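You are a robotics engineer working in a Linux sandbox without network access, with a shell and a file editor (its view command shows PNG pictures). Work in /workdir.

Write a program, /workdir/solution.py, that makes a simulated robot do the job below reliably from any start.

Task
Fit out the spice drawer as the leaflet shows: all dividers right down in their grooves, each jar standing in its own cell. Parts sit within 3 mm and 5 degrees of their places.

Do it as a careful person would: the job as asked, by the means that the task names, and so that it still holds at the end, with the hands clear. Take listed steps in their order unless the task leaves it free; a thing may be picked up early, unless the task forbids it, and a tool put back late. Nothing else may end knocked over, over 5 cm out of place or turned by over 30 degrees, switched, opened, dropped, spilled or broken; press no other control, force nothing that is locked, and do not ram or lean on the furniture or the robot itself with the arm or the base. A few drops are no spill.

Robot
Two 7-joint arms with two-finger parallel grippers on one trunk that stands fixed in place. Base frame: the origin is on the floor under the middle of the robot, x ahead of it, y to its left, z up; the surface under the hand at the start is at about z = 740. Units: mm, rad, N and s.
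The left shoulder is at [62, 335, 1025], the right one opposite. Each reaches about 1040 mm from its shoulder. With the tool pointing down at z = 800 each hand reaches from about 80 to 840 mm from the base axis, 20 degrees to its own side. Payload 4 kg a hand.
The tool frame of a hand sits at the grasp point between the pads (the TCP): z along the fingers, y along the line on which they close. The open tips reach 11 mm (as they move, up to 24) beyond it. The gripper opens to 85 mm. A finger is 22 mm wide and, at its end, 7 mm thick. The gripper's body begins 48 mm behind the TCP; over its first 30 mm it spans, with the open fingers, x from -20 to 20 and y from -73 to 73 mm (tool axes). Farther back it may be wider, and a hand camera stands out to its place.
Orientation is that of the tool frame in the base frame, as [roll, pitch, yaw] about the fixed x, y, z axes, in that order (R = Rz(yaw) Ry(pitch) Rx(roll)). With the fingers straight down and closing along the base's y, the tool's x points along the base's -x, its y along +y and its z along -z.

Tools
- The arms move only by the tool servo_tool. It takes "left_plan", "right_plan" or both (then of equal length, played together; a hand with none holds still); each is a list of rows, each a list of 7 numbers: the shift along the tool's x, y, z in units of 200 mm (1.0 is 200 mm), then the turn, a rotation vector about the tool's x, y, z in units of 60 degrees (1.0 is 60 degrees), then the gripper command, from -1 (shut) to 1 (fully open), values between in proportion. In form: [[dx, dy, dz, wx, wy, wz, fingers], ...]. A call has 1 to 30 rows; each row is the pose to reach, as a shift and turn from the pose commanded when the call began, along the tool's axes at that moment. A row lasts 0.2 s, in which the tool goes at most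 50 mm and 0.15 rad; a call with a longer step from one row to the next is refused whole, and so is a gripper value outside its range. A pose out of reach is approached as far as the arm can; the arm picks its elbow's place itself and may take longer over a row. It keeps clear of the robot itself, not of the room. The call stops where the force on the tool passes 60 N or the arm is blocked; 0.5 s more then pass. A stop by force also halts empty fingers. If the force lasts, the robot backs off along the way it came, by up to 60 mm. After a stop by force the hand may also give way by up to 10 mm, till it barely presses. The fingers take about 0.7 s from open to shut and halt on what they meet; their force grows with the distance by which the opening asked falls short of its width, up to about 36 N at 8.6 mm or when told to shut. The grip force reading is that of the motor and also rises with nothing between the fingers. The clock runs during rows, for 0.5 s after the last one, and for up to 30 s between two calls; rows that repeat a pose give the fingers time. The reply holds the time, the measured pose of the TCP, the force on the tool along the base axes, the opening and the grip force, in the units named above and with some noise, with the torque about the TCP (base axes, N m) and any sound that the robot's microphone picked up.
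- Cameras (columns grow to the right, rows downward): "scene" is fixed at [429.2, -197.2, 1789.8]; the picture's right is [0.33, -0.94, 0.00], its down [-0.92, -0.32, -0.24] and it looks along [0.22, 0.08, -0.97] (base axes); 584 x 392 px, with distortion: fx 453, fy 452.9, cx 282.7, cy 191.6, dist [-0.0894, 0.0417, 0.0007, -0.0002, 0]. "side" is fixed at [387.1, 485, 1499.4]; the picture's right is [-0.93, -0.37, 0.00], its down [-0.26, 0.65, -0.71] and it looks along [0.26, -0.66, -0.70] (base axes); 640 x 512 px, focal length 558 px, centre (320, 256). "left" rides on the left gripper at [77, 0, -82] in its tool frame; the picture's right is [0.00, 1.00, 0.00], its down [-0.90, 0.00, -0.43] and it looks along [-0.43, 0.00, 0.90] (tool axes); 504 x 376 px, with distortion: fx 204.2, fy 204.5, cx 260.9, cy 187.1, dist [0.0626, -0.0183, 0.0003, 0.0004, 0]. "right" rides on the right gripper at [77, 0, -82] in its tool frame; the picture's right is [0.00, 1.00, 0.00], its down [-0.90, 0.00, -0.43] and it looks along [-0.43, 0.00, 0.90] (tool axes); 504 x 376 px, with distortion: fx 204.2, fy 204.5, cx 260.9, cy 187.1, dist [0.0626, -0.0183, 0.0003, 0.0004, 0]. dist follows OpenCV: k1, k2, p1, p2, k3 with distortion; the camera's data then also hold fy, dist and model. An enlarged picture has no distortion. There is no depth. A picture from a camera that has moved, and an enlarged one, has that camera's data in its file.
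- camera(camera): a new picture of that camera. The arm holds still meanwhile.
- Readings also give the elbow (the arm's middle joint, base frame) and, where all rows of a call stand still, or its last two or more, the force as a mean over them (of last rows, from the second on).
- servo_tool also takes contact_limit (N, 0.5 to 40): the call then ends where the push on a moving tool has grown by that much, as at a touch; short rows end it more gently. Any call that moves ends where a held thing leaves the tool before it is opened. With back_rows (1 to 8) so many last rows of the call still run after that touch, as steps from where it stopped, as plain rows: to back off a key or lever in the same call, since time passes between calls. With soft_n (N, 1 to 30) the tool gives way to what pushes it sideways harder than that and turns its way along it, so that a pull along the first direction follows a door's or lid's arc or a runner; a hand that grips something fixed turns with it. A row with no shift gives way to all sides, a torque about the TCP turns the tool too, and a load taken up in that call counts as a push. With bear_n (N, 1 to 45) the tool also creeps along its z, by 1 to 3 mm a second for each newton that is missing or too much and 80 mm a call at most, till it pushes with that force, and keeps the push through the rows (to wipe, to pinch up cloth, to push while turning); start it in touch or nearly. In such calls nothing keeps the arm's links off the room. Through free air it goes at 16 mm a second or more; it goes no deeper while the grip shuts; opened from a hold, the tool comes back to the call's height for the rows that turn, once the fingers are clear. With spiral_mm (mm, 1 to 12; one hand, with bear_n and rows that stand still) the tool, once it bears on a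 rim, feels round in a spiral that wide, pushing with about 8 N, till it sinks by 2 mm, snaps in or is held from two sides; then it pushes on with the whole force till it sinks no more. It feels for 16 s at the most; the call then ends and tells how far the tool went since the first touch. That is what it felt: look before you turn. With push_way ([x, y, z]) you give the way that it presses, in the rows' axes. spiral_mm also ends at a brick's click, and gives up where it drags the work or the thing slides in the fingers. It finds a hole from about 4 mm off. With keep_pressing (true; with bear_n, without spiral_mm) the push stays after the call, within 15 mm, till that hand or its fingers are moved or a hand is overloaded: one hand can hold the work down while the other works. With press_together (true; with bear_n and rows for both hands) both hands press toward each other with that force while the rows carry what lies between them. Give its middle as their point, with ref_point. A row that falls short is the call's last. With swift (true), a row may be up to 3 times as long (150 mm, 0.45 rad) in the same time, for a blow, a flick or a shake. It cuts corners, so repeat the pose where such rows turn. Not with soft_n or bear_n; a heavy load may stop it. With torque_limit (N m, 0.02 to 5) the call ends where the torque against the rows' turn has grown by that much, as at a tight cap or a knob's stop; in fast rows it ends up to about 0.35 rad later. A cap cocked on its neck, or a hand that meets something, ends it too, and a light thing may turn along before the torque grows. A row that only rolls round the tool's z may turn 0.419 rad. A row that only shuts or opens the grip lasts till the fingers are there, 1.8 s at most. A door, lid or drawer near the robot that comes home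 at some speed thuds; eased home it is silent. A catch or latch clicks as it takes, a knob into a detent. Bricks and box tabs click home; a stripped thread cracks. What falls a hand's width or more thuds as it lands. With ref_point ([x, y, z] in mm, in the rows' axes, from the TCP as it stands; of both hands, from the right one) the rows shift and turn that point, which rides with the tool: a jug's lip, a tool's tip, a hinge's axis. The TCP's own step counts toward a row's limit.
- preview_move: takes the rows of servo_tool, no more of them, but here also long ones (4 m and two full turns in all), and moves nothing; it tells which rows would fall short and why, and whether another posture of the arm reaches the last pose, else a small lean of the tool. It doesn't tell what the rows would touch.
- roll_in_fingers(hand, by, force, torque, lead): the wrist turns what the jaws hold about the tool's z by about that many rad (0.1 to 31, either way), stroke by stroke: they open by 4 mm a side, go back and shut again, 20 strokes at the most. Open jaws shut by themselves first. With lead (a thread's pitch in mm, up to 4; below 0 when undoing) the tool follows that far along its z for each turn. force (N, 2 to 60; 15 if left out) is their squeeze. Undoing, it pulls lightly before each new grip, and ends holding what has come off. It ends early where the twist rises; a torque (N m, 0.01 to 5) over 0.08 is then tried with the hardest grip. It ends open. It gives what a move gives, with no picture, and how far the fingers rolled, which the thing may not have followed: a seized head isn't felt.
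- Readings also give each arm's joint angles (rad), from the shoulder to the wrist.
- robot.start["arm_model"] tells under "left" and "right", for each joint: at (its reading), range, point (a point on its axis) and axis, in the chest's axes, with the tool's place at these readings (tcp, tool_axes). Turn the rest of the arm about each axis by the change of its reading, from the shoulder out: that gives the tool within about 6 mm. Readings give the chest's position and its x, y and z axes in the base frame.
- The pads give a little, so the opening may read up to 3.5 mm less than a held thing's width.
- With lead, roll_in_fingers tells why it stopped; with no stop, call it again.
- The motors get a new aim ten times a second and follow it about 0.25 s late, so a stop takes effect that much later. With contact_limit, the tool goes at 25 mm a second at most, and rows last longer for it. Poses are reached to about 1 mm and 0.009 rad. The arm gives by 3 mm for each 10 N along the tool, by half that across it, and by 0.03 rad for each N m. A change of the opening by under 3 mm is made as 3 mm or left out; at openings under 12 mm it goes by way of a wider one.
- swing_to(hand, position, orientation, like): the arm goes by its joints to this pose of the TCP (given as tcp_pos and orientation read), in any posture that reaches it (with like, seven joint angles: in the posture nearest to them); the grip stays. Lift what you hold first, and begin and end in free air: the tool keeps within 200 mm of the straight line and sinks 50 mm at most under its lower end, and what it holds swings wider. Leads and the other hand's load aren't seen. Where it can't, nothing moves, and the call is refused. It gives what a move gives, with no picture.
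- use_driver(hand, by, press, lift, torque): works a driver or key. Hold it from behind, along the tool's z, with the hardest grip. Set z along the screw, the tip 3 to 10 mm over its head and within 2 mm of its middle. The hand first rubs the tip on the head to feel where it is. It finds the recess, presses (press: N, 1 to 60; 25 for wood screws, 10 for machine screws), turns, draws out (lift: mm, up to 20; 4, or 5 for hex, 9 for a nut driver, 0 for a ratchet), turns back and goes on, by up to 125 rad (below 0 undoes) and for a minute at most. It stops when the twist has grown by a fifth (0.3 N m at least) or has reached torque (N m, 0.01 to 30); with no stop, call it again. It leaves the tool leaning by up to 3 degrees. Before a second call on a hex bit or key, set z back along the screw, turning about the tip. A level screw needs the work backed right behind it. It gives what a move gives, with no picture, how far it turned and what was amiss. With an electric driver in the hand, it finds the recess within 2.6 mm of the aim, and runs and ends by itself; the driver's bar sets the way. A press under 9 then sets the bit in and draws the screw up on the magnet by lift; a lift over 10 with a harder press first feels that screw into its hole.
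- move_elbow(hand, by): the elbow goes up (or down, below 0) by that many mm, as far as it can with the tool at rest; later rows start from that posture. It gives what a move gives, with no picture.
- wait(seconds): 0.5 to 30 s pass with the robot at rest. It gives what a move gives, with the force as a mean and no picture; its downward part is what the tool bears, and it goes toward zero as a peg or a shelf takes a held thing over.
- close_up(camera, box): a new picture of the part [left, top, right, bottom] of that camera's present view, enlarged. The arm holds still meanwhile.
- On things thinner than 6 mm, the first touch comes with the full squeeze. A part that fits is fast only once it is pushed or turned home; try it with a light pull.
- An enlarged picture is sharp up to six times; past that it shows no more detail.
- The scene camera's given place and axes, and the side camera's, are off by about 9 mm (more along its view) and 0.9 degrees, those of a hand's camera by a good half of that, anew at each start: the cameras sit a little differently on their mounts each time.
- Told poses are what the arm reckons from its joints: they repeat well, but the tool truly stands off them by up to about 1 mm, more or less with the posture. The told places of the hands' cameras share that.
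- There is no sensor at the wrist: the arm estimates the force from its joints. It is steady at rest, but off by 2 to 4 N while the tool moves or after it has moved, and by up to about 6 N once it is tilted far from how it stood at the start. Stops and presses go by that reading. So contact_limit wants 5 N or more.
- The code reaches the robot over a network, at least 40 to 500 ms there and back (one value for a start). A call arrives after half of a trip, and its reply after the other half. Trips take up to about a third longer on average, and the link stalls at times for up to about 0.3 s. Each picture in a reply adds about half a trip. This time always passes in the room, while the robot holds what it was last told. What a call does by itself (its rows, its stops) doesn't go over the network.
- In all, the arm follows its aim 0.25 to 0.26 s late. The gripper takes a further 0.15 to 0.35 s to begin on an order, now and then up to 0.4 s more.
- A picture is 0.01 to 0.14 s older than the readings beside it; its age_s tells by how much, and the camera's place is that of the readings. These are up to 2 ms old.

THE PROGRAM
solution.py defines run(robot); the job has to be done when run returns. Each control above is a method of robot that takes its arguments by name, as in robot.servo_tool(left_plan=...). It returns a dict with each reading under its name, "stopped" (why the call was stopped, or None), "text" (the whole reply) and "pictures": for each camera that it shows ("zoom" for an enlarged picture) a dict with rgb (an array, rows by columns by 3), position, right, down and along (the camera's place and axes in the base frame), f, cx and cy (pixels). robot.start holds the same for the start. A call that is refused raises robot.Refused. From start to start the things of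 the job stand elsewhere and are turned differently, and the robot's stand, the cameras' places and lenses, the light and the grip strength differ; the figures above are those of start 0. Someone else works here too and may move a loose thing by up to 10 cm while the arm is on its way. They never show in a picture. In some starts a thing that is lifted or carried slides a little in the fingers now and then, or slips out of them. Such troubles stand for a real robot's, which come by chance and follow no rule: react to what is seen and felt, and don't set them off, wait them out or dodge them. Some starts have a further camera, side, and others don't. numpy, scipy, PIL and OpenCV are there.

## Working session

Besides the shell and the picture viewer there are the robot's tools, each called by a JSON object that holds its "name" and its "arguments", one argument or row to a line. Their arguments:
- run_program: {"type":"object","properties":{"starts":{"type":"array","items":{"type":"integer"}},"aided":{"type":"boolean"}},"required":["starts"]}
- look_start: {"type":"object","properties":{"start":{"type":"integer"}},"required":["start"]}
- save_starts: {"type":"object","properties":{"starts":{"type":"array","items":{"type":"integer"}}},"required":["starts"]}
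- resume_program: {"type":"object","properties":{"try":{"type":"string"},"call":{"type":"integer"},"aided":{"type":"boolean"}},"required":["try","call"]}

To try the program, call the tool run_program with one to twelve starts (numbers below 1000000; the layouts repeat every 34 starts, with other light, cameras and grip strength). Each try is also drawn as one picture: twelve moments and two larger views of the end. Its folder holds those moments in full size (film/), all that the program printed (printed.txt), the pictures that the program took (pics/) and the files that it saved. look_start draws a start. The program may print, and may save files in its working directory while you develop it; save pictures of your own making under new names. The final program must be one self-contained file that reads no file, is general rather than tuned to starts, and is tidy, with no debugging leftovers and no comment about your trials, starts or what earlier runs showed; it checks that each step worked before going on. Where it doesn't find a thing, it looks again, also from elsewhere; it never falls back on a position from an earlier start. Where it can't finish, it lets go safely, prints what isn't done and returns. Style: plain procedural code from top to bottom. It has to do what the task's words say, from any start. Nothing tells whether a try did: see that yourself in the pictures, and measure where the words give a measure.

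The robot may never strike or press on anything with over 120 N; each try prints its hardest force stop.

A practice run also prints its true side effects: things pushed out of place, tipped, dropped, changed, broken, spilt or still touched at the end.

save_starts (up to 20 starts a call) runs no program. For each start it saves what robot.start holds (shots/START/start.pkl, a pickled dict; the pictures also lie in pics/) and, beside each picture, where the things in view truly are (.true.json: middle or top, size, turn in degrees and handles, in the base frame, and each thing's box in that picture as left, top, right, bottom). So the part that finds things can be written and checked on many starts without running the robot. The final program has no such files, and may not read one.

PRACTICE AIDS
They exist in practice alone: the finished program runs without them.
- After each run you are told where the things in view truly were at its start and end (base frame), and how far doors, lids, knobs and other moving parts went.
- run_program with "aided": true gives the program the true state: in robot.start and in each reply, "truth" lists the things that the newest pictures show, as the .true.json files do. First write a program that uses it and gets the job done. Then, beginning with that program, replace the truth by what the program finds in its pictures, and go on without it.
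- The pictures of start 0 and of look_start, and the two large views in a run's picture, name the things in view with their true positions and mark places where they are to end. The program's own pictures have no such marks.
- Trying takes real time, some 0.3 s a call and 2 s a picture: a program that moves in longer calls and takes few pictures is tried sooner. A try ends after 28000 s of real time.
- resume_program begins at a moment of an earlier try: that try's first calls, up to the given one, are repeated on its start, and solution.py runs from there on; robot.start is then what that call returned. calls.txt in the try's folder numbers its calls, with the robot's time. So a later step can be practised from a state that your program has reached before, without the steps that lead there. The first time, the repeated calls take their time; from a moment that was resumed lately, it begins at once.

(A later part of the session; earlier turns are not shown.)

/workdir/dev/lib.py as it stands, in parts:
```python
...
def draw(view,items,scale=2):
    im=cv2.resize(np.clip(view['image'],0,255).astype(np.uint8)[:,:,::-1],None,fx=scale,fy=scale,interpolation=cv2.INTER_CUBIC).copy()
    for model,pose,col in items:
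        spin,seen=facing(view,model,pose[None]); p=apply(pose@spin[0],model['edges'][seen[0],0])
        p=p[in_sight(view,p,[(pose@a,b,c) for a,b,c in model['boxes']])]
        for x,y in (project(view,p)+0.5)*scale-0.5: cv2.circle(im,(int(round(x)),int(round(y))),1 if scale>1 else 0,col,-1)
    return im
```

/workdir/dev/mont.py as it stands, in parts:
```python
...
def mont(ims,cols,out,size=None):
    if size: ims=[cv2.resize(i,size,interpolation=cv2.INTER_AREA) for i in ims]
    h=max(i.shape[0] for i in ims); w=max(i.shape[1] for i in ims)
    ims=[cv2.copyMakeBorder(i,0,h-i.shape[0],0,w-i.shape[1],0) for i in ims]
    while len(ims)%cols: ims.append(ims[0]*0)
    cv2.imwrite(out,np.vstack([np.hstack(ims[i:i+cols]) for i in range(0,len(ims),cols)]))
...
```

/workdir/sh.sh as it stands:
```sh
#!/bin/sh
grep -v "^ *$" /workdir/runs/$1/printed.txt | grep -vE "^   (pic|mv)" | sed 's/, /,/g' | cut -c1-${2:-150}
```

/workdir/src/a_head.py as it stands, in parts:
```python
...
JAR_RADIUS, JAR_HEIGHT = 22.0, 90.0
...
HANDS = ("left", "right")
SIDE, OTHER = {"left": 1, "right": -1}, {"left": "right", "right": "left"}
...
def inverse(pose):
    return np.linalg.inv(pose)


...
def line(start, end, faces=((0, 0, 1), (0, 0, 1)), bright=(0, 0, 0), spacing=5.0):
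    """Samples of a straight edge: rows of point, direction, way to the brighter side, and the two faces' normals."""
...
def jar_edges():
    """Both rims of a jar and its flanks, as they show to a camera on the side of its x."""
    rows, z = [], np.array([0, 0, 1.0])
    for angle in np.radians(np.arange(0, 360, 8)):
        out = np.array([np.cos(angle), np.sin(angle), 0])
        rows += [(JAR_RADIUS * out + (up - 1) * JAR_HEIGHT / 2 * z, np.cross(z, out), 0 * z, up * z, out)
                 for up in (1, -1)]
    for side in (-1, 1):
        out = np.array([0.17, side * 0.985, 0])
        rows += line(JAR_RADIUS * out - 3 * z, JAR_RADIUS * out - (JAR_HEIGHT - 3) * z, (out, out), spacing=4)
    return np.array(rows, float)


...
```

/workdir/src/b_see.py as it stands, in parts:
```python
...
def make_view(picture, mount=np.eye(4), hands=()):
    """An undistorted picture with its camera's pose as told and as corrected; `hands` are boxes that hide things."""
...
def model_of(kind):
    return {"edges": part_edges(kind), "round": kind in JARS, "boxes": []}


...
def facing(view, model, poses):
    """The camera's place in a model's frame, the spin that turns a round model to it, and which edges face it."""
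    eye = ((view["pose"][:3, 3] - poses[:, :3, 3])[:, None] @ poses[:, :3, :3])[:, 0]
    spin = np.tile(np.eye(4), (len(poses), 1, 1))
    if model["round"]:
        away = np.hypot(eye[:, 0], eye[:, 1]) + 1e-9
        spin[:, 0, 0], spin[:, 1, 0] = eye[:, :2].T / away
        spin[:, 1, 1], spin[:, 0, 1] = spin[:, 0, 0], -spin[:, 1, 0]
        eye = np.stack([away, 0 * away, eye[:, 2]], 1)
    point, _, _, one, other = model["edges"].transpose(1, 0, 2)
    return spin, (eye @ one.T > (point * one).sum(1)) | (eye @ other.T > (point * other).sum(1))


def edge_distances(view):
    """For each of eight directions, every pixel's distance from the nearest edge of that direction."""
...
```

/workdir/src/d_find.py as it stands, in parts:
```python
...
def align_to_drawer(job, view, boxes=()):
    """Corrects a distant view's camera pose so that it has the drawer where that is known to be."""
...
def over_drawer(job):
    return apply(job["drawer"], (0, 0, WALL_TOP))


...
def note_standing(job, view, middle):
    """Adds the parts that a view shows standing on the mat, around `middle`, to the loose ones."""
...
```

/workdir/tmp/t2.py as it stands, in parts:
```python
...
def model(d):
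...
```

```bash
cd /workdir && ./sh.sh 011_start14 170 | head -150; cat dev/lib.py dev/logv.py
```

```text
  drawer 0.9 vs last  vs true [10.0,-0.7,-14.4,0.0,0.1,0.4]
  drawer 0.97 vs last [-14.7,1.5,5.3,0.1,0.1,-1.2] vs true [-4.6,0.6,2.8,0.1,0.1,-0.8]
  drawer 0.96 vs last [4.0,-3.1,1.9,0.2,-0.1,0.0] vs true [-0.5,-2.7,4.4,0.2,-0.1,-0.8]
  drawer 0.99 vs last [-1.8,3.3,1.9,-0.0,0.1,0.0] vs true [-2.4,0.4,4.4,-0.0,0.1,-0.7]
  drawer 0.98 vs last [3.0,3.7,1.0,0.2,0.1,-0.0] vs true [0.8,4.1,3.5,0.2,0.1,-0.8]
  drawer 1.0 vs last [-3.6,1.9,-1.3,0.1,-0.0,-0.1] vs true [-2.6,5.8,1.2,0.1,-0.0,-0.8]
mount left [0.51,-4.5,4.73,0.09,-0.02,-0.44] [737.82,-64.41,752.04,0.05,-0.0,-4.36] 0.29
  drawer 0.97 vs last [-1.2,-4.1,7.5,0.1,-0.0,0.3] vs true [-0.9,-3.5,5.5,0.1,-0.0,-0.1]
  drawer 0.97 vs last [-2.0,2.4,3.3,0.2,-0.0,0.0] vs true [-2.9,-1.2,5.8,0.2,-0.0,-0.1]
  drawer 0.99 vs last [5.0,-1.4,3.1,0.2,0.1,0.0] vs true [2.0,-2.8,5.6,0.2,0.1,-0.1]
  drawer 0.97 vs last [1.6,3.6,3.2,0.1,-0.1,0.0] vs true [3.8,0.5,5.7,0.1,-0.1,-0.1]
  drawer 0.98 vs last [-1.0,-4.6,2.4,-0.0,-0.2,-0.1] vs true [2.7,-4.2,4.9,-0.0,-0.2,-0.1]
mount right [-3.34,-0.99,5.4,0.1,-0.07,0.35] [737.82,-65.15,754.23,0.07,-0.01,-4.45] 0.27
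  drawer 0.8 vs last [10.1,-0.5,-15.0,0.2,-1.0,0.9] vs true [10.5,-0.8,-14.8,0.2,-1.0,0.4]
  found long [728.3,78.6,808.8,0.7,0.0,-0.6] 0.94 true [-2.3,0.1,1.2] tilt 0
  found long [729.4,165.1,807.7,-0.3,0.1,-0.7] 0.84 true [-2.3,0.0,2.3] tilt 0
  found long [728.9,122.0,807.8,-0.4,0.0,-0.6] 0.82 true [-1.9,0.2,2.2] tilt 0
  found mustard [767.9,230.5,841.8,0.2,-0.0,-0.7] 0.85 true [-2.9,0.3,2.2] tilt 0
  found parsley [691.7,230.9,842.7,0.6,-0.1,1.1] 0.8 true [-2.8,-0.3,1.4] tilt 0
  found chili [844.3,230.4,839.8,-0.1,-0.0,0.2] 0.77 true [-3.3,-0.3,4.2] tilt 0
  found pepper [619.5,232.5,839.3,1.3,-0.1,3.0] 0.74 true [-6.6,-1.1,4.7] tilt 0
  found short [775.4,-451.2,809.7,-0.2,-0.0,-0.1] 0.65 true [-53.4,1.2,0.3] tilt 0
  found short [661.5,-320.0,814.7,-0.1,-0.1,-0.3] 0.63 true [61.5,-0.7,-4.8] tilt 0
  found short [721.3,-384.6,814.7,-0.4,-0.0,11.9] 0.54 true [4.9,20.2,-4.5] tilt 0
  found short [539.9,-433.7,808.0,-0.6,-0.5,83.3] 0.53 true [4.9,-182.4,-0.2] tilt 0
missing []
STAND [-60.0,-20.0]
  drawer 0.97 vs last [0.0,0.3,0.1,0.1,-0.0,-0.0] vs true [0.5,0.1,0.3,0.1,-0.0,-0.5]
   !CHANGED spice drawer [689.0,-85.0,800.0] yaw -3.0 tilt 0 [754.0,846.0] from [736.0,-85.0,800.0]
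  drawer 0.98 vs last [-2.5,10.5,-0.4,0.1,-0.1,1.2] vs true [0.3,-0.3,-0.1,0.1,-0.1,-0.3]
  drawer 0.98 vs last [0.1,0.1,-0.0,0.1,-0.1,0.0] vs true [0.3,-0.2,-0.1,0.1,-0.1,-0.3]
   !CHANGED spice drawer [686.0,-100.0,800.0] yaw -3.0 tilt 0 [754.0,846.0] from [689.0,-85.0,800.0]
  drawer 0.98 vs last [4.7,1.7,0.1,0.1,-0.1,0.1] vs true [-0.3,0.3,-0.0,0.1,-0.1,-0.1]
  drawer 0.98 vs last [0.1,0.0,-0.0,0.1,-0.1,0.0] vs true [-0.3,0.3,-0.1,0.1,-0.1,-0.1]
   !CHANGED spice drawer [680.0,-100.0,800.0] yaw -3.0 tilt 0 [754.0,846.0] from [686.0,-100.0,800.0]
  drawer 0.98 vs last [2.4,1.7,-0.0,0.0,-0.1,0.2] vs true [0.4,-0.1,-0.1,0.0,-0.1,0.1]
  close long [729.0,122.7,809.9,-0.0,0.0,-0.4] 0.9 true [-3.0,-0.7,0.1] tilt 0
    by mustard [765.4,233.5,839.5,0.1,0.0,-2.1] 0.94 true [-0.2,-2.6,4.5] tilt 0
    by parsley [689.1,231.7,842.2,0.2,-0.2,2.9] 0.8 true [-0.2,-0.9,1.8] tilt 0
== long left cost 24.67 tips [4.0,0.0,-24.0] lean 20
  close long [726.2,122.6,809.0,-0.0,0.1,-0.5] 0.89 true [-0.1,-0.6,1.0] tilt 0
    by mustard [764.9,234.0,839.7,0.2,-0.0,-3.8] 0.97 true [0.3,-3.1,4.4] tilt 0
    by parsley [689.0,230.9,842.7,0.1,-0.5,1.5] 0.84 true [-0.4,-0.0,1.3] tilt 0
  drawer 0.97 vs last [-0.0,0.8,-1.9,0.1,-0.1,0.1] vs true [0.3,0.6,-2.0,0.1,-0.1,0.2]
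  drawer 0.92 vs last [0.4,-0.5,2.3,0.1,0.0,-0.0] vs true [0.6,-0.1,0.4,0.1,0.0,0.1]
  held long change [-3.0,0.7,-0.4,0.1,0.3,0.1] 0.92 0.95 true [0.5,-0.4,0.6] tilt 0
  drawer 0.99 vs last [-0.0,0.3,-0.3,0.1,-0.1,0.0] vs true [0.2,0.8,-2.3,0.1,-0.1,0.2]
  drawer 0.9 vs last [0.5,-0.7,2.6,0.2,-0.0,-0.1] vs true [0.6,-0.1,0.4,0.2,-0.0,0.1]
  held long change [-0.1,-0.1,-0.5,-0.0,0.0,-0.0] 0.88 0.88 true [0.7,-0.9,1.7] tilt 0
  drawer 0.98 vs last [0.4,-0.1,0.2,0.1,-0.1,-0.0] vs true [0.4,0.6,-2.1,0.1,-0.1,0.2]
  drawer 0.9 vs last [0.1,-0.6,2.4,0.1,0.0,-0.0] vs true [0.5,-0.2,0.3,0.1,0.0,0.1]
  held long change [0.1,-0.3,0.2,0.1,-0.1,-0.0] 0.89 0.89 true [0.4,-0.9,0.7] tilt 0
  mouth [-0.46,-0.38,52.38,-0.06,-0.1,-0.01]
  pressed 1.08
  drawer 0.93 vs last [-0.1,0.3,0.2,0.1,-0.0,-0.0] vs true [0.3,0.7,-1.9,0.1,-0.0,0.2]
  drawer 0.91 vs last [0.2,-0.9,2.3,0.1,0.0,-0.0] vs true [0.4,-0.3,0.3,0.1,0.0,0.1]
  misfit long [0.2,-0.26,1.1,0.02,0.04,-0.02] 0.91 long
SEATED long 192.3 true [0.1,-0.5,1.9] tilt 0
  close long [728.0,79.3,810.0,-0.1,-0.1,-0.5] 0.9 true [-2.0,-0.3,0.0] tilt 0
== long left cost 30.54 tips [3.0,0.0,-16.0] lean 20
  close long [725.7,79.4,809.2,-0.1,-0.1,-0.5] 0.93 true [0.3,-0.4,0.8] tilt 0
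  drawer 1.0 vs last [0.1,0.2,-0.4,0.0,-0.0,-0.0] vs true [0.3,0.7,-2.3,0.0,-0.0,0.1]
  drawer 0.83 vs last [-0.0,-0.8,3.1,0.3,0.1,0.0] vs true [0.3,-0.1,0.8,0.3,0.1,0.1]
  held long change [-2.3,1.0,-1.1,0.0,0.3,-0.0] 0.93 0.93 true [0.2,-0.5,1.3] tilt 0
  drawer 1.0 vs last [0.1,0.2,0.0,0.1,-0.1,0.0] vs true [0.4,0.8,-2.3,0.1,-0.1,0.2]
  drawer 0.92 vs last [0.1,-0.9,2.7,0.1,0.0,-0.0] vs true [0.4,-0.2,0.4,0.1,0.0,0.1]
  held long change [-0.1,-0.6,1.2,-0.1,-0.4,0.1] 0.91 0.92 true [0.2,-0.2,0.4] tilt 0
  drawer 0.99 vs last [-0.1,-0.3,0.0,0.1,-0.1,-0.0] vs true [0.2,0.5,-2.3,0.1,-0.1,0.1]
  drawer 0.91 vs last [0.3,-0.5,2.7,0.1,0.0,-0.0] vs true [0.5,-0.2,0.4,0.1,0.0,0.1]
  held long change [-0.0,-0.2,-0.4,0.0,0.6,0.0] 0.89 0.89 true [0.8,-0.4,0.5] tilt 0
  mouth [0.18,0.06,51.85,0.03,0.36,-0.0]
  pressed 1.87
  pressed 1.87
  pressed 1.87
  pressed 1.77
  drawer 0.91 vs last [0.3,-0.1,0.2,0.0,-0.0,-0.0] vs true [-0.5,0.2,-2.1,0.0,-0.0,0.1]
  drawer 0.89 vs last [0.1,-0.6,2.5,0.1,0.0,-0.0] vs true [-0.5,-0.4,0.4,0.1,0.0,0.1]
  misfit long [1.0,-0.5,1.33,0.01,-0.0,-0.01] 0.9 long
SEATED long 235.5 true [0.6,-1.2,2.1] tilt 0
  close long [726.6,159.3,809.7,-0.4,0.1,-0.4] 0.8 true [0.5,5.9,0.4] tilt 0
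    by mustard [765.7,232.1,840.2,0.2,-0.1,-2.2] 0.67 true [-0.7,-1.2,3.8] tilt 0
    by parsley [688.4,232.7,840.2,0.2,-0.4,2.7] 0.62 true [0.2,-1.9,3.8] tilt 0
== long left cost 25.63 tips [4.0,0.0,-24.0] lean 20
  close long [726.3,165.2,809.3,0.3,0.1,-0.4] 0.93 true [0.7,-0.3,0.7] tilt 0
    by mustard [764.8,232.7,839.9,0.1,-0.0,-2.0] 0.95 true [0.2,-1.8,4.1] tilt 0
    by parsley [687.2,232.1,843.5,0.3,-0.4,1.2] 0.9 true [1.4,-1.3,0.5] tilt 0
SETBACK 247.0 the part has moved
  drawer 0.96 vs last [0.8,-0.4,1.1,0.0,0.5,-0.1] vs true [0.2,-0.2,-1.0,0.0,0.5,0.0]
  drawer 0.97 vs last [-1.6,0.8,-0.8,0.1,-0.0,0.1] vs true [-0.6,0.6,-1.7,0.1,-0.0,0.2]
  drawer 0.99 vs last [0.5,-1.0,1.2,-0.2,1.0,-0.2] vs true [-0.2,-0.6,-0.6,-0.2,1.0,-0.0]
  found long [726.6,166.0,808.9,-0.3,0.0,-0.4] 0.86 true [0.4,-0.8,1.1] tilt 0
  found mustard [766.3,232.2,841.4,0.0,-0.1,-0.1] 0.81 true [-1.4,-1.2,2.6] tilt 0
  found chili [842.5,232.1,841.7,-0.2,-0.1,-1.8] 0.79 true [-1.5,-2.0,2.3] tilt 0
  found parsley [690.6,233.2,840.4,-0.0,-0.0,0.7] 0.72 true [-1.6,-2.1,3.6] tilt 0
  found pepper [609.7,230.3,846.5,-0.5,0.1,-1.8] 0.65 true [3.3,2.2,-2.5] tilt 0
  found short [722.2,-450.4,807.2,-0.2,0.0,-0.4] 0.95 true [-0.2,0.5,2.8] tilt 0
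  found short [722.4,-407.3,807.4,-0.0,0.0,-0.4] 0.92 true [-0.4,0.3,2.6] tilt 0
  found short [723.1,-320.8,808.2,-0.1,0.0,-0.4] 0.9 true [-0.1,-0.1,1.8] tilt 0
  found short [722.8,-364.0,807.9,-0.3,0.0,-0.4] 0.85 true [-0.8,0.1,2.1] tilt 0
  close long [728.1,165.5,807.9,0.0,0.2,-0.5] 0.83 true [-1.0,-0.5,2.1] tilt 0
    by mustard [766.0,232.3,840.2,0.1,-0.0,0.7] 0.69 true [-1.0,-1.3,3.8] tilt 0
    by parsley [689.6,233.3,840.5,0.0,0.2,-0.3] 0.69 true [-0.5,-2.3,3.5] tilt 0
== long left cost 32.8 tips [-50.0,0.0,-24.0] lean 20
  close long [726.7,165.4,809.3,0.0,0.0,-0.5] 0.87 true [0.4,-0.4,0.7] tilt 0
    by mustard [766.3,232.7,839.6,0.0,-0.1,0.3] 1.0 true [-1.4,-1.7,4.4] tilt 0
    by parsley [688.5,233.2,839.6,0.0,0.1,0.8] 0.96 true [0.5,-2.3,4.4] tilt 0
  drawer 0.98 vs last [-0.1,0.1,-0.3,0.1,-0.1,-0.0] vs true [-0.7,0.6,-2.1,0.1,-0.1,0.1]
  drawer 0.89 vs last [0.4,-0.9,2.5,0.2,0.0,-0.0] vs true [-0.5,-0.4,0.5,0.2,0.0,0.1]
  held long change [-1.8,0.4,-1.1,0.1,0.2,0.0] 0.93 0.93 true [0.2,-0.2,0.9] tilt 0
  drawer 0.99 vs last [0.3,0.2,0.0,0.0,-0.1,-0.0] vs true [-0.6,0.7,-2.1,0.0,-0.1,0.1]
  drawer 0.86 vs last [0.3,-1.0,2.5,0.2,0.0,0.0] vs true [-0.4,-0.3,0.4,0.2,0.0,0.1]
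  held long change [-0.1,0.2,0.3,0.1,0.0,-0.1] 0.95 0.95 true [0.4,-1.0,0.5] tilt 0
  drawer 0.99 vs last [-0.0,0.1,0.1,0.0,-0.1,0.0] vs true [-0.7,0.8,-1.9,0.0,-0.1,0.1]
  drawer 0.84 vs last [0.1,-1.0,2.4,0.2,0.1,0.0] vs true [-0.6,-0.3,0.5,0.2,0.1,0.2]
  held long change [-0.0,0.2,-0.0,0.0,-0.1,0.1] 0.92 0.92 true [0.3,-0.8,0.1] tilt 0
  mouth [0.1,0.01,51.79,0.06,0.07,-0.06]
  pressed 1.36
  drawer 0.92 vs last [-0.1,-0.0,-0.2,0.1,0.0,0.0] vs true [-0.8,0.7,-2.2,0.1,0.0,0.1]
  drawer 0.96 vs last [0.4,-0.9,2.6,0.2,0.0,-0.0] vs true [-0.4,-0.3,0.4,0.2,0.0,0.1]
  misfit long [0.89,-0.43,1.23,0.01,0.01,-0.01] 0.88 long
SEATED long 324.4 true [1.5,-1.6,2.2] tilt 0
  close short [721.9,-321.0,809.2,-0.0,-0.1,-0.5] 1.0 true [1.1,0.0,0.8] tilt 0
== short right cost 24.55 tips [31.0,0.0,-24.0] lean 20
  close short [721.7,-321.1,810.2,-0.0,-0.1,-0.5] 1.0 true [1.3,0.1,-0.2] tilt 0
  drawer 0.98 vs last [0.2,-0.9,2.5,0.2,0.2,-0.0] vs true [-0.6,-0.3,0.3,0.2,0.2,0.1]
  drawer 0.91 vs last [-0.5,0.8,-3.4,0.1,0.1,0.0] vs true [-0.9,0.2,-3.1,0.1,0.1,0.1]
  held short change [0.6,0.2,1.8,-0.2,-0.1,-0.0] 0.96 0.96 true [0.1,0.1,-2.0] tilt 0
  drawer 0.96 vs last [0.0,-0.1,0.2,0.1,-0.1,0.0] vs true [-0.4,-0.7,0.5,0.1,-0.1,0.1]
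  drawer 0.91 vs last [-0.5,1.1,-3.3,0.1,0.1,0.0] vs true [-1.0,0.3,-2.9,0.1,0.1,0.1]
  held short change [-1.5,-0.1,-1.2,-0.1,-0.0,-0.1] 0.98 0.98 true [1.9,0.0,-0.5] tilt 0
  drawer 0.95 vs last [0.0,0.1,-0.2,0.2,-0.0,0.0] vs true [-0.5,-0.7,0.3,0.2,-0.0,0.1]
  drawer 0.92 vs last [-0.5,1.3,-3.0,0.1,0.2,-0.0] vs true [-1.1,0.4,-2.8,0.1,0.2,0.1]
  held short change [-0.3,0.2,0.1,-0.2,-0.1,-0.1] 0.99 0.99 true [1.6,-0.4,-1.0] tilt 1
  mouth [-0.62,-0.01,51.76,0.04,0.2,0.01]
  pressed 0.67
  drawer 0.95 vs last [-0.0,0.8,-0.3,-0.0,-0.0,-0.1] vs true [-0.6,-0.1,-0.1,-0.0,-0.0,0.1]
  drawer 0.97 vs last [-0.3,0.3,-3.0,0.1,0.1,0.1] vs true [-0.9,0.3,-3.1,0.1,0.1,0.1]
  misfit short [-0.0,0.29,1.33,-0.0,-0.06,0.05] 0.97 short
SEATED short 374.0 true [0.9,-0.4,0.1] tilt 0
  close short [722.0,-364.0,809.4,-0.0,-0.1,-0.6] 0.99 true [-0.0,0.1,0.6] tilt 0
== short right cost 25.56 tips [31.0,0.0,-24.0] lean 20
  close short [721.7,-364.1,810.3,0.1,-0.1,-0.5] 1.0 true [0.3,0.1,-0.3] tilt 0
  drawer 0.99 vs last [-0.2,-0.0,-0.1,0.1,-0.0,0.0] vs true [-0.8,-0.1,-0.2,0.1,-0.0,0.1]
  drawer 0.98 vs last [0.1,0.4,-3.0,0.1,0.1,0.1] vs true [-0.7,0.1,-3.2,0.1,0.1,0.1]
  held short change [0.1,0.6,0.7,-0.1,-0.2,-0.1] 0.95 0.95 true [-0.4,-0.5,-1.6] tilt 0
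  drawer 0.99 vs last [0.0,0.2,0.0,0.1,-0.1,-0.0] vs true [-0.8,-0.1,-0.2,0.1,-0.1,0.1]
  drawer 0.99 vs last [-0.0,0.4,-3.0,0.1,0.1,0.1] vs true [-0.9,0.1,-3.2,0.1,0.1,0.1]
  held short change [0.3,-0.4,0.1,-0.0,-0.1,0.0] 0.95 0.96 true [0.3,0.1,-0.8] tilt 0
  drawer 0.94 vs last [-0.0,-0.1,0.0,0.1,-0.2,0.0] vs true [-0.9,-0.4,-0.2,0.1,-0.2,0.1]
  drawer 0.98 vs last [0.3,0.7,-3.0,0.0,0.1,0.1] vs true [-0.7,0.1,-3.2,0.0,0.1,0.1]
import sys,pickle,time,glob,json
sys.path.insert(0,'/workdir/dev')
src=''.join(open(f).read() for f in sorted(glob.glob('/workdir/src/*.py')))
exec(compile(src,'SRC','exec')); exec(open('/workdir/dev/dbg.py').read())
from mont import mont
from truth import things
np.set_printoptions(precision=2,suppress=True,linewidth=200)
def tdrawer(ts):
    t=[t for t in ts if t['name']=='spice drawer'][0]
    return upright(*t['centre'][:2],MAT_Z,np.radians(t['yaw']))@frame((0,20,0))
def draw(view,items,scale=2):
    im=cv2.resize(np.clip(view['image'],0,255).astype(np.uint8)[:,:,::-1],None,fx=scale,fy=scale,interpolation=cv2.INTER_CUBIC).copy()
    for model,pose,col in items:
        spin,seen=facing(view,model,pose[None]); p=apply(pose@spin[0],model['edges'][seen[0],0])
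        p=p[in_sight(view,p,[(pose@a,b,c) for a,b,c in model['boxes']])]
        for x,y in (project(view,p)+0.5)*scale-0.5: cv2.circle(im,(int(round(x)),int(round(y))),1 if scale>1 else 0,col,-1)
    return im
import sys,pickle,cv2,numpy as np
sys.path.insert(0,'/workdir/dev'); from mont import mont
run=sys.argv[1]; L=pickle.load(open(f'/workdir/runs/{run}/log.pkl','rb'))
if len(sys.argv)==2:
    print([(i,e['camera'][0],e['tag']) for i,e in enumerate(L)]); sys.exit()
ims=[]
for i in sys.argv[3:]:
    e=L[int(i)]; im=e['pic']['rgb'][:,:,::-1].copy(); cv2.putText(im,f"{i} {e['tag']}",(3,14),0,0.5,(0,255,255),1); ims.append(im)
mont(ims,int(sys.argv[2]),'/workdir/tmp/a.png')
```

```bash
cd /workdir && python3 dev/logv.py 011_start14 | head -90; ls runs
```

```text
[(0, 's', 'find'), (1, 'l', 'calib'), (2, 'l', 'calib'), (3, 'l', 'calib'), (4, 'l', 'calib'), (5, 'l', 'calib'), (6, 'r', 'calib'), (7, 'r', 'calib'), (8, 'r', 'calib'), (9, 'r', 'calib'), (10, 'r', 'calib'), (11, 's', 'survey'), (12, 's', 'survey'), (13, 's', 'survey'), (14, 'r', 'slide'), (15, 'r', 'slide'), (16, 'r', 'slide'), (17, 'r', 'slide'), (18, 'r', 'slide'), (19, 'r', 'slide'), (20, 'l', 'pick long'), (21, 'l', 'pick long'), (22, 'l', 'held long'), (23, 'r', 'held long'), (24, 'l', 'held long'), (25, 'r', 'held long'), (26, 'l', 'held long'), (27, 'r', 'held long'), (28, 'l', 'after long'), (29, 'r', 'after long'), (30, 'l', 'pick long'), (31, 'l', 'pick long'), (32, 'l', 'held long'), (33, 'r', 'held long'), (34, 'l', 'held long'), (35, 'r', 'held long'), (36, 'l', 'held long'), (37, 'r', 'held long'), (38, 'l', 'after long'), (39, 'r', 'after long'), (40, 'l', 'pick long'), (41, 'l', 'pick long'), (42, 's', 'pick long'), (43, 'l', 'pick long'), (44, 's', 'pick long'), (45, 's', 'pick long'), (46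, 's', 'pick long'), (47, 'l', 'pick long'), (48, 'l', 'pick long'), (49, 'l', 'held long'), (50, 'r', 'held long'), (51, 'l', 'held long'), (52, 'r', 'held long'), (53, 'l', 'held long'), (54, 'r', 'held long'), (55, 'l', 'after long'), (56, 'r', 'after long'), (57, 'r', 'pick short'), (58, 'r', 'pick short'), (59, 'r', 'held short'), (60, 'l', 'held short'), (61, 'r', 'held short'), (62, 'l', 'held short'), (63, 'r', 'held short'), (64, 'l', 'held short'), (65, 'r', 'after short'), (66, 'l', 'after short'), (67, 'r', 'pick short'), (68, 'r', 'pick short'), (69, 'r', 'held short'), (70, 'l', 'held short'), (71, 'r', 'held short'), (72, 'l', 'held short'), (73, 'r', 'held short'), (74, 'l', 'held short'), (75, 'r', 'after short'), (76, 'l', 'after short'), (77, 'r', 'pick short'), (78, 'r', 'pick short'), (79, 'r', 'held short'), (80, 'l', 'held short'), (81, 'r', 'held short'), (82, 'l', 'held short'), (83, 'r', 'held short'), (84, 'l', 'held short'), (85, 'r', 'after short'), (86, 'l', 'after short'), (87, 'r', 'pick short'), (88, 'r', 'pick short'), (89, 'r', 'held short'), (90, 'l', 'held short'), (91, 'r', 'held short'), (92, 'l', 'held short'), (93, 'r', 'held short'), (94, 'l', 'held short'), (95, 'r', 'after short'), (96, 'l', 'after short'), (97, 'l', 'pick chili'), (98, 'l', 'pick chili'), (99, 'l', 'held chili'), (100, 'r', 'held chili'), (101, 'l', 'held chili'), (102, 'r', 'held chili'), (103, 'l', 'held chili'), (104, 'r', 'held chili'), (105, 'l', 'after chili'), (106, 'r', 'after chili'), (107, 's', 'drop')]
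003_start1
004_start1
005_start20
006_start20
007_start20
008_start20
009_start20
010_start0
010_start10
010_start19
010_start2
010_start5
010_start9
011_start14
```

```bash
cd /workdir && python3 dev/logv.py 011_start14 3 11 12 13 40 41 97 98 99 100 105 106 107
```

```text
(no output)
```

View /workdir/tmp/a.png

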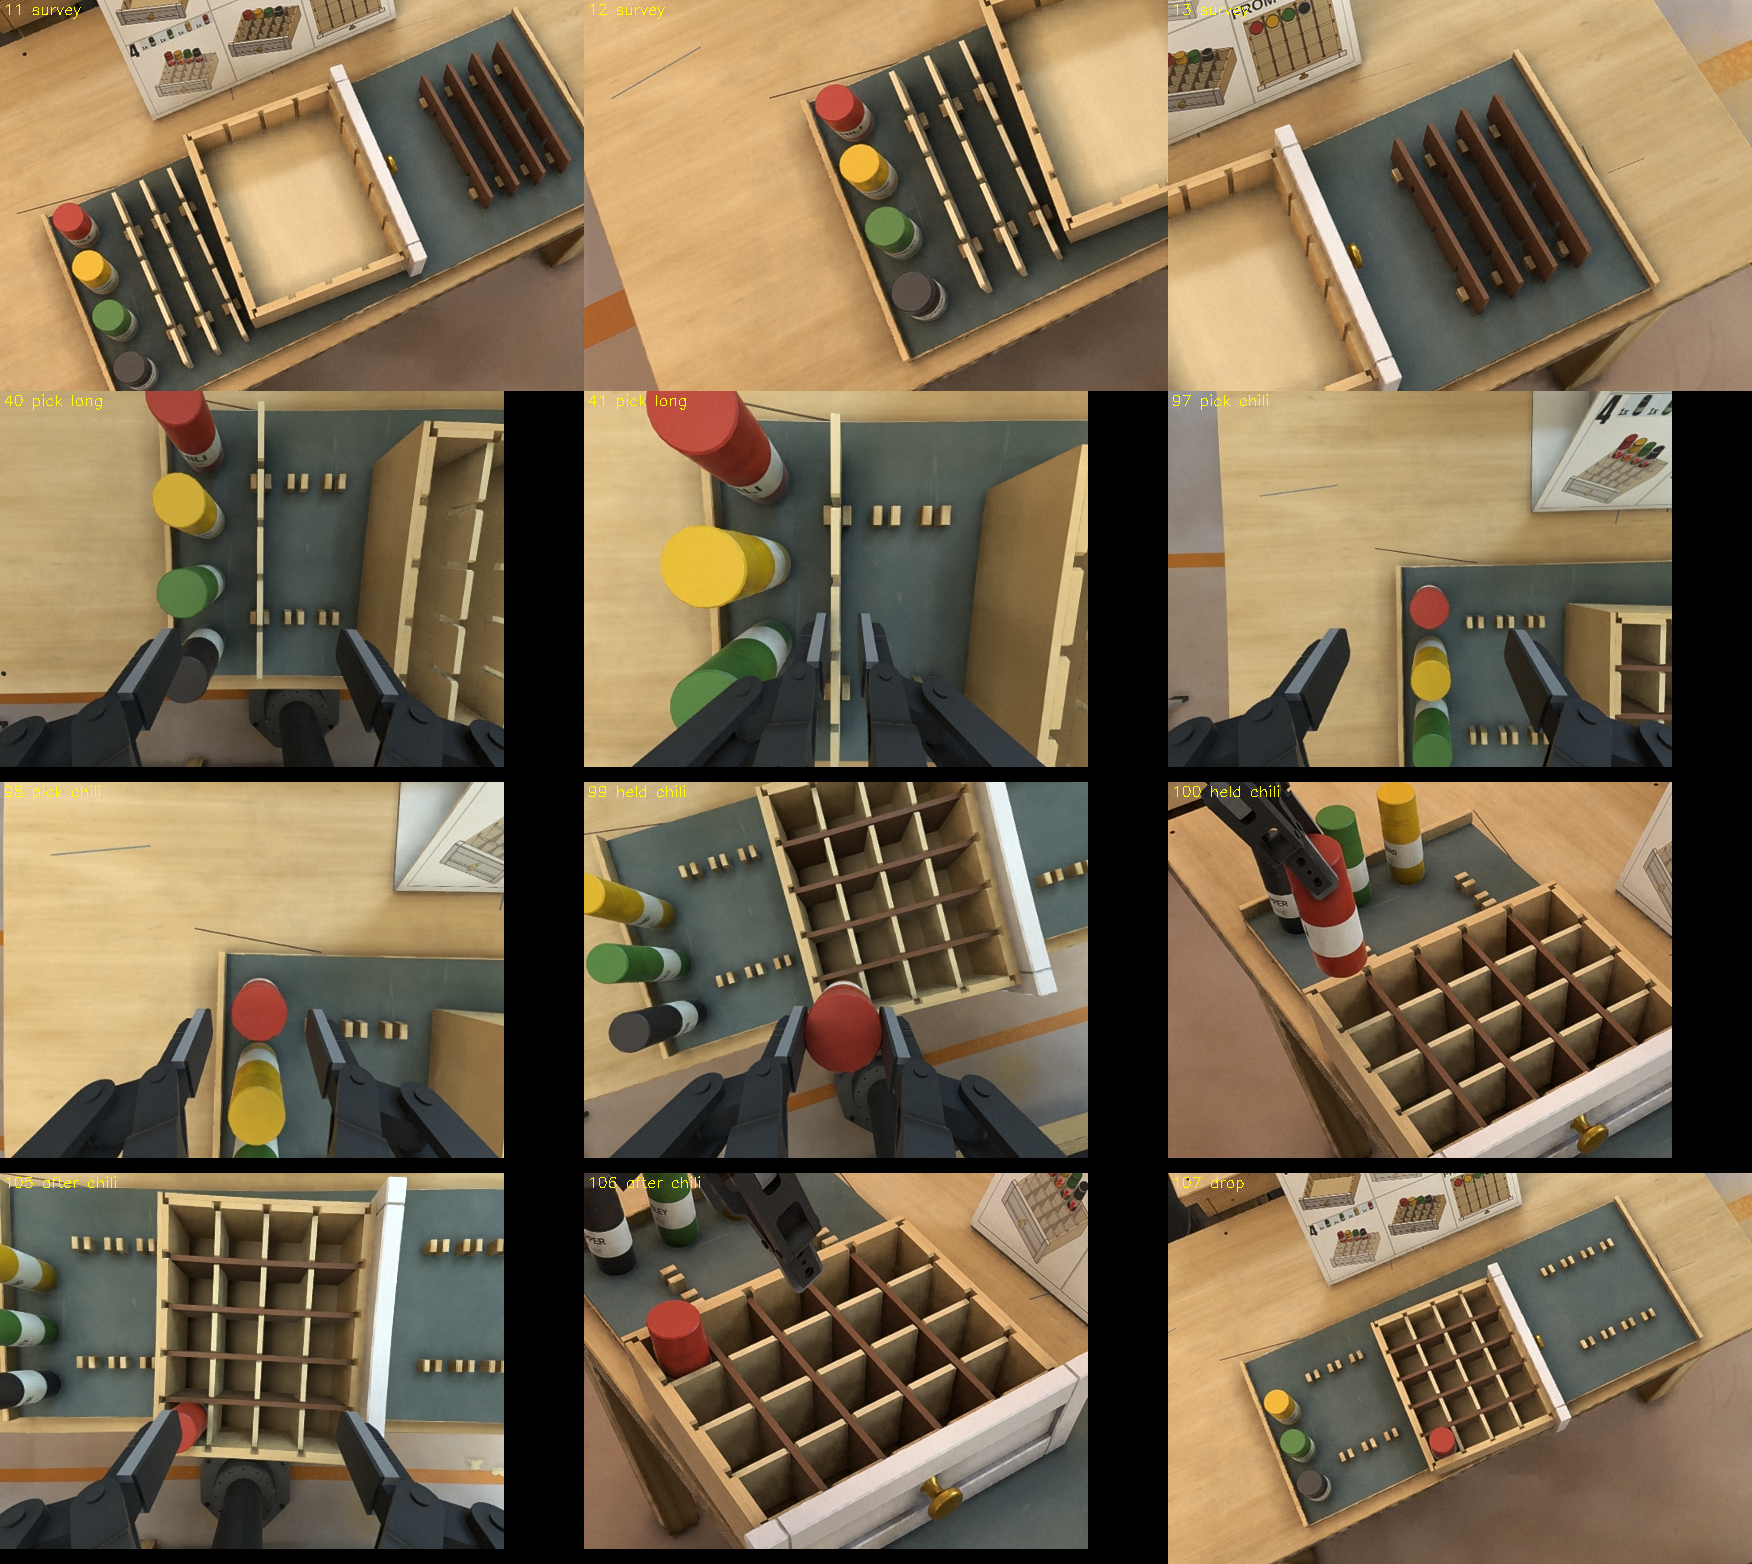

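```bash
cd /workdir && python3 - <<'E'
import re
p='src/b_see.py'; s=open(p).read()
s=s.replace('''    point, _, _, one, other = model["edges"].transpose(1, 0, 2)
    return spin, (eye @ one.T > (point * one).sum(1)) | (eye @ other.T > (point * other).sum(1))
''','''    point, _, _, one, other = model["edges"].transpose(1, 0, 2)
    height = np.maximum(eye @ one.T - (point * one).sum(1), eye @ other.T - (point * other).sum(1))
    return spin, height > 0.1 * np.linalg.norm(eye, axis=1, keepdims=True)
''')
open(p,'w').write(s)
p='src/a_head.py'; s=open(p).read()
s=s.replace('''        out = np.array([0.17, side * 0.985, 0])
        rows += line(JAR_RADIUS * out - 3 * z, JAR_RADIUS * out - (JAR_HEIGHT - 3) * z, (out, out), spacing=4)
''','''        flank = JAR_RADIUS * np.array([0.1, side * 0.995, 0])
        rows += line(flank - 3 * z, flank - (JAR_HEIGHT - 3) * z, [(1, 0, 0)] * 2, spacing=4)
''')
open(p,'w').write(s)
E
cat > dev/t_survey.py <<'E'
from lib import *
run=sys.argv[1]; L=pickle.load(open(f'/workdir/runs/{run}/log.pkl','rb'))
idx=[i for i,e in enumerate(L) if e['tag']=='survey' and e['camera']=='scene']
e=L[idx[0]]
job=dict(drawer=e['drawer'],fitted=e['fitted'],loose=[],truth=e['truth'],mount={'scene':np.eye(4)})
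view=make_view(e['pic'])
align_to_drawer(job,view); mount=inverse(view['told'])@view['pose']
ims=[]
for i,hand in zip(idx[1:3],HANDS):
    v=make_view(L[i]['pic'],mount); n=len(job['loose']); job['truth']=L[i]['truth']; t=time.time()
    note_standing(job,v,over_drawer(job)+(0,SIDE[hand]*290,-40)); print('t',time.time()-t)
    ims.append(draw(v,[(model_of(k),p,(0,255,255)) for k,p in job['loose'][n:]]))
    d=edge_distances(v).min(0); ims.append(cv2.resize(np.dstack([(d>0.5).astype(np.uint8)*255]*3),None,fx=2,fy=2))
mont(ims,2,'/workdir/tmp/a.png')
E
cd dev && python3 t_survey.py 011_start14
```

```text
  drawer 0.84 vs last [10.1, -0.5, -14.8, 0.2, -1.2, 0.9] vs true [10.5, -0.7, -14.6, 0.2, -1.2, 0.5]
  found long [728.8, 78.7, 807.9, 0.1, 0.0, -0.6] 0.89 true [-2.8, 0.2, 2.1] tilt 0
  found long [729.4, 121.9, 808.0, -0.2, 0.0, -0.7] 0.87 true [-2.3, 0.2, 2.0] tilt 0
  found long [729.9, 164.9, 808.1, 0.3, 0.0, -0.8] 0.86 true [-2.9, -0.1, 1.9] tilt 0
  found short [724.6, 153.7, 811.9, -1.8, -0.0, -0.7] 0.59 true [3.9, -473.5, -17.1] tilt 0
  found parsley [691.6, 230.6, 844.1, 0.6, -0.1, 2.0] 0.88 true [-2.6, -0.0, -0.1] tilt 0
  found mustard [768.2, 230.3, 841.7, 0.3, 0.0, 0.5] 0.84 true [-3.1, 0.5, 2.3] tilt 0
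  found chili [844.5, 230.1, 839.4, 0.0, 0.0, 0.2] 0.78 true [-3.5, -0.1, 4.6] tilt 0
  found pepper [619.8, 232.4, 839.5, 1.5, -0.0, 1.2] 0.76 true [-6.9, -1.3, 4.6] tilt 0
t 3.182978630065918
  found short [715.5, -408.4, 808.6, -0.3, 0.0, -0.2] 0.74 true [6.5, 1.6, 1.4] tilt 0
  found short [661.3, -320.1, 814.4, -0.2, -0.1, -0.2] 0.67 true [61.6, -0.5, -4.5] tilt 0
  found short [661.5, -448.8, 815.1, -0.5, -0.1, 0.0] 0.6 true [60.5, -0.9, -5.1] tilt 0
t 1.4955108165740967
```

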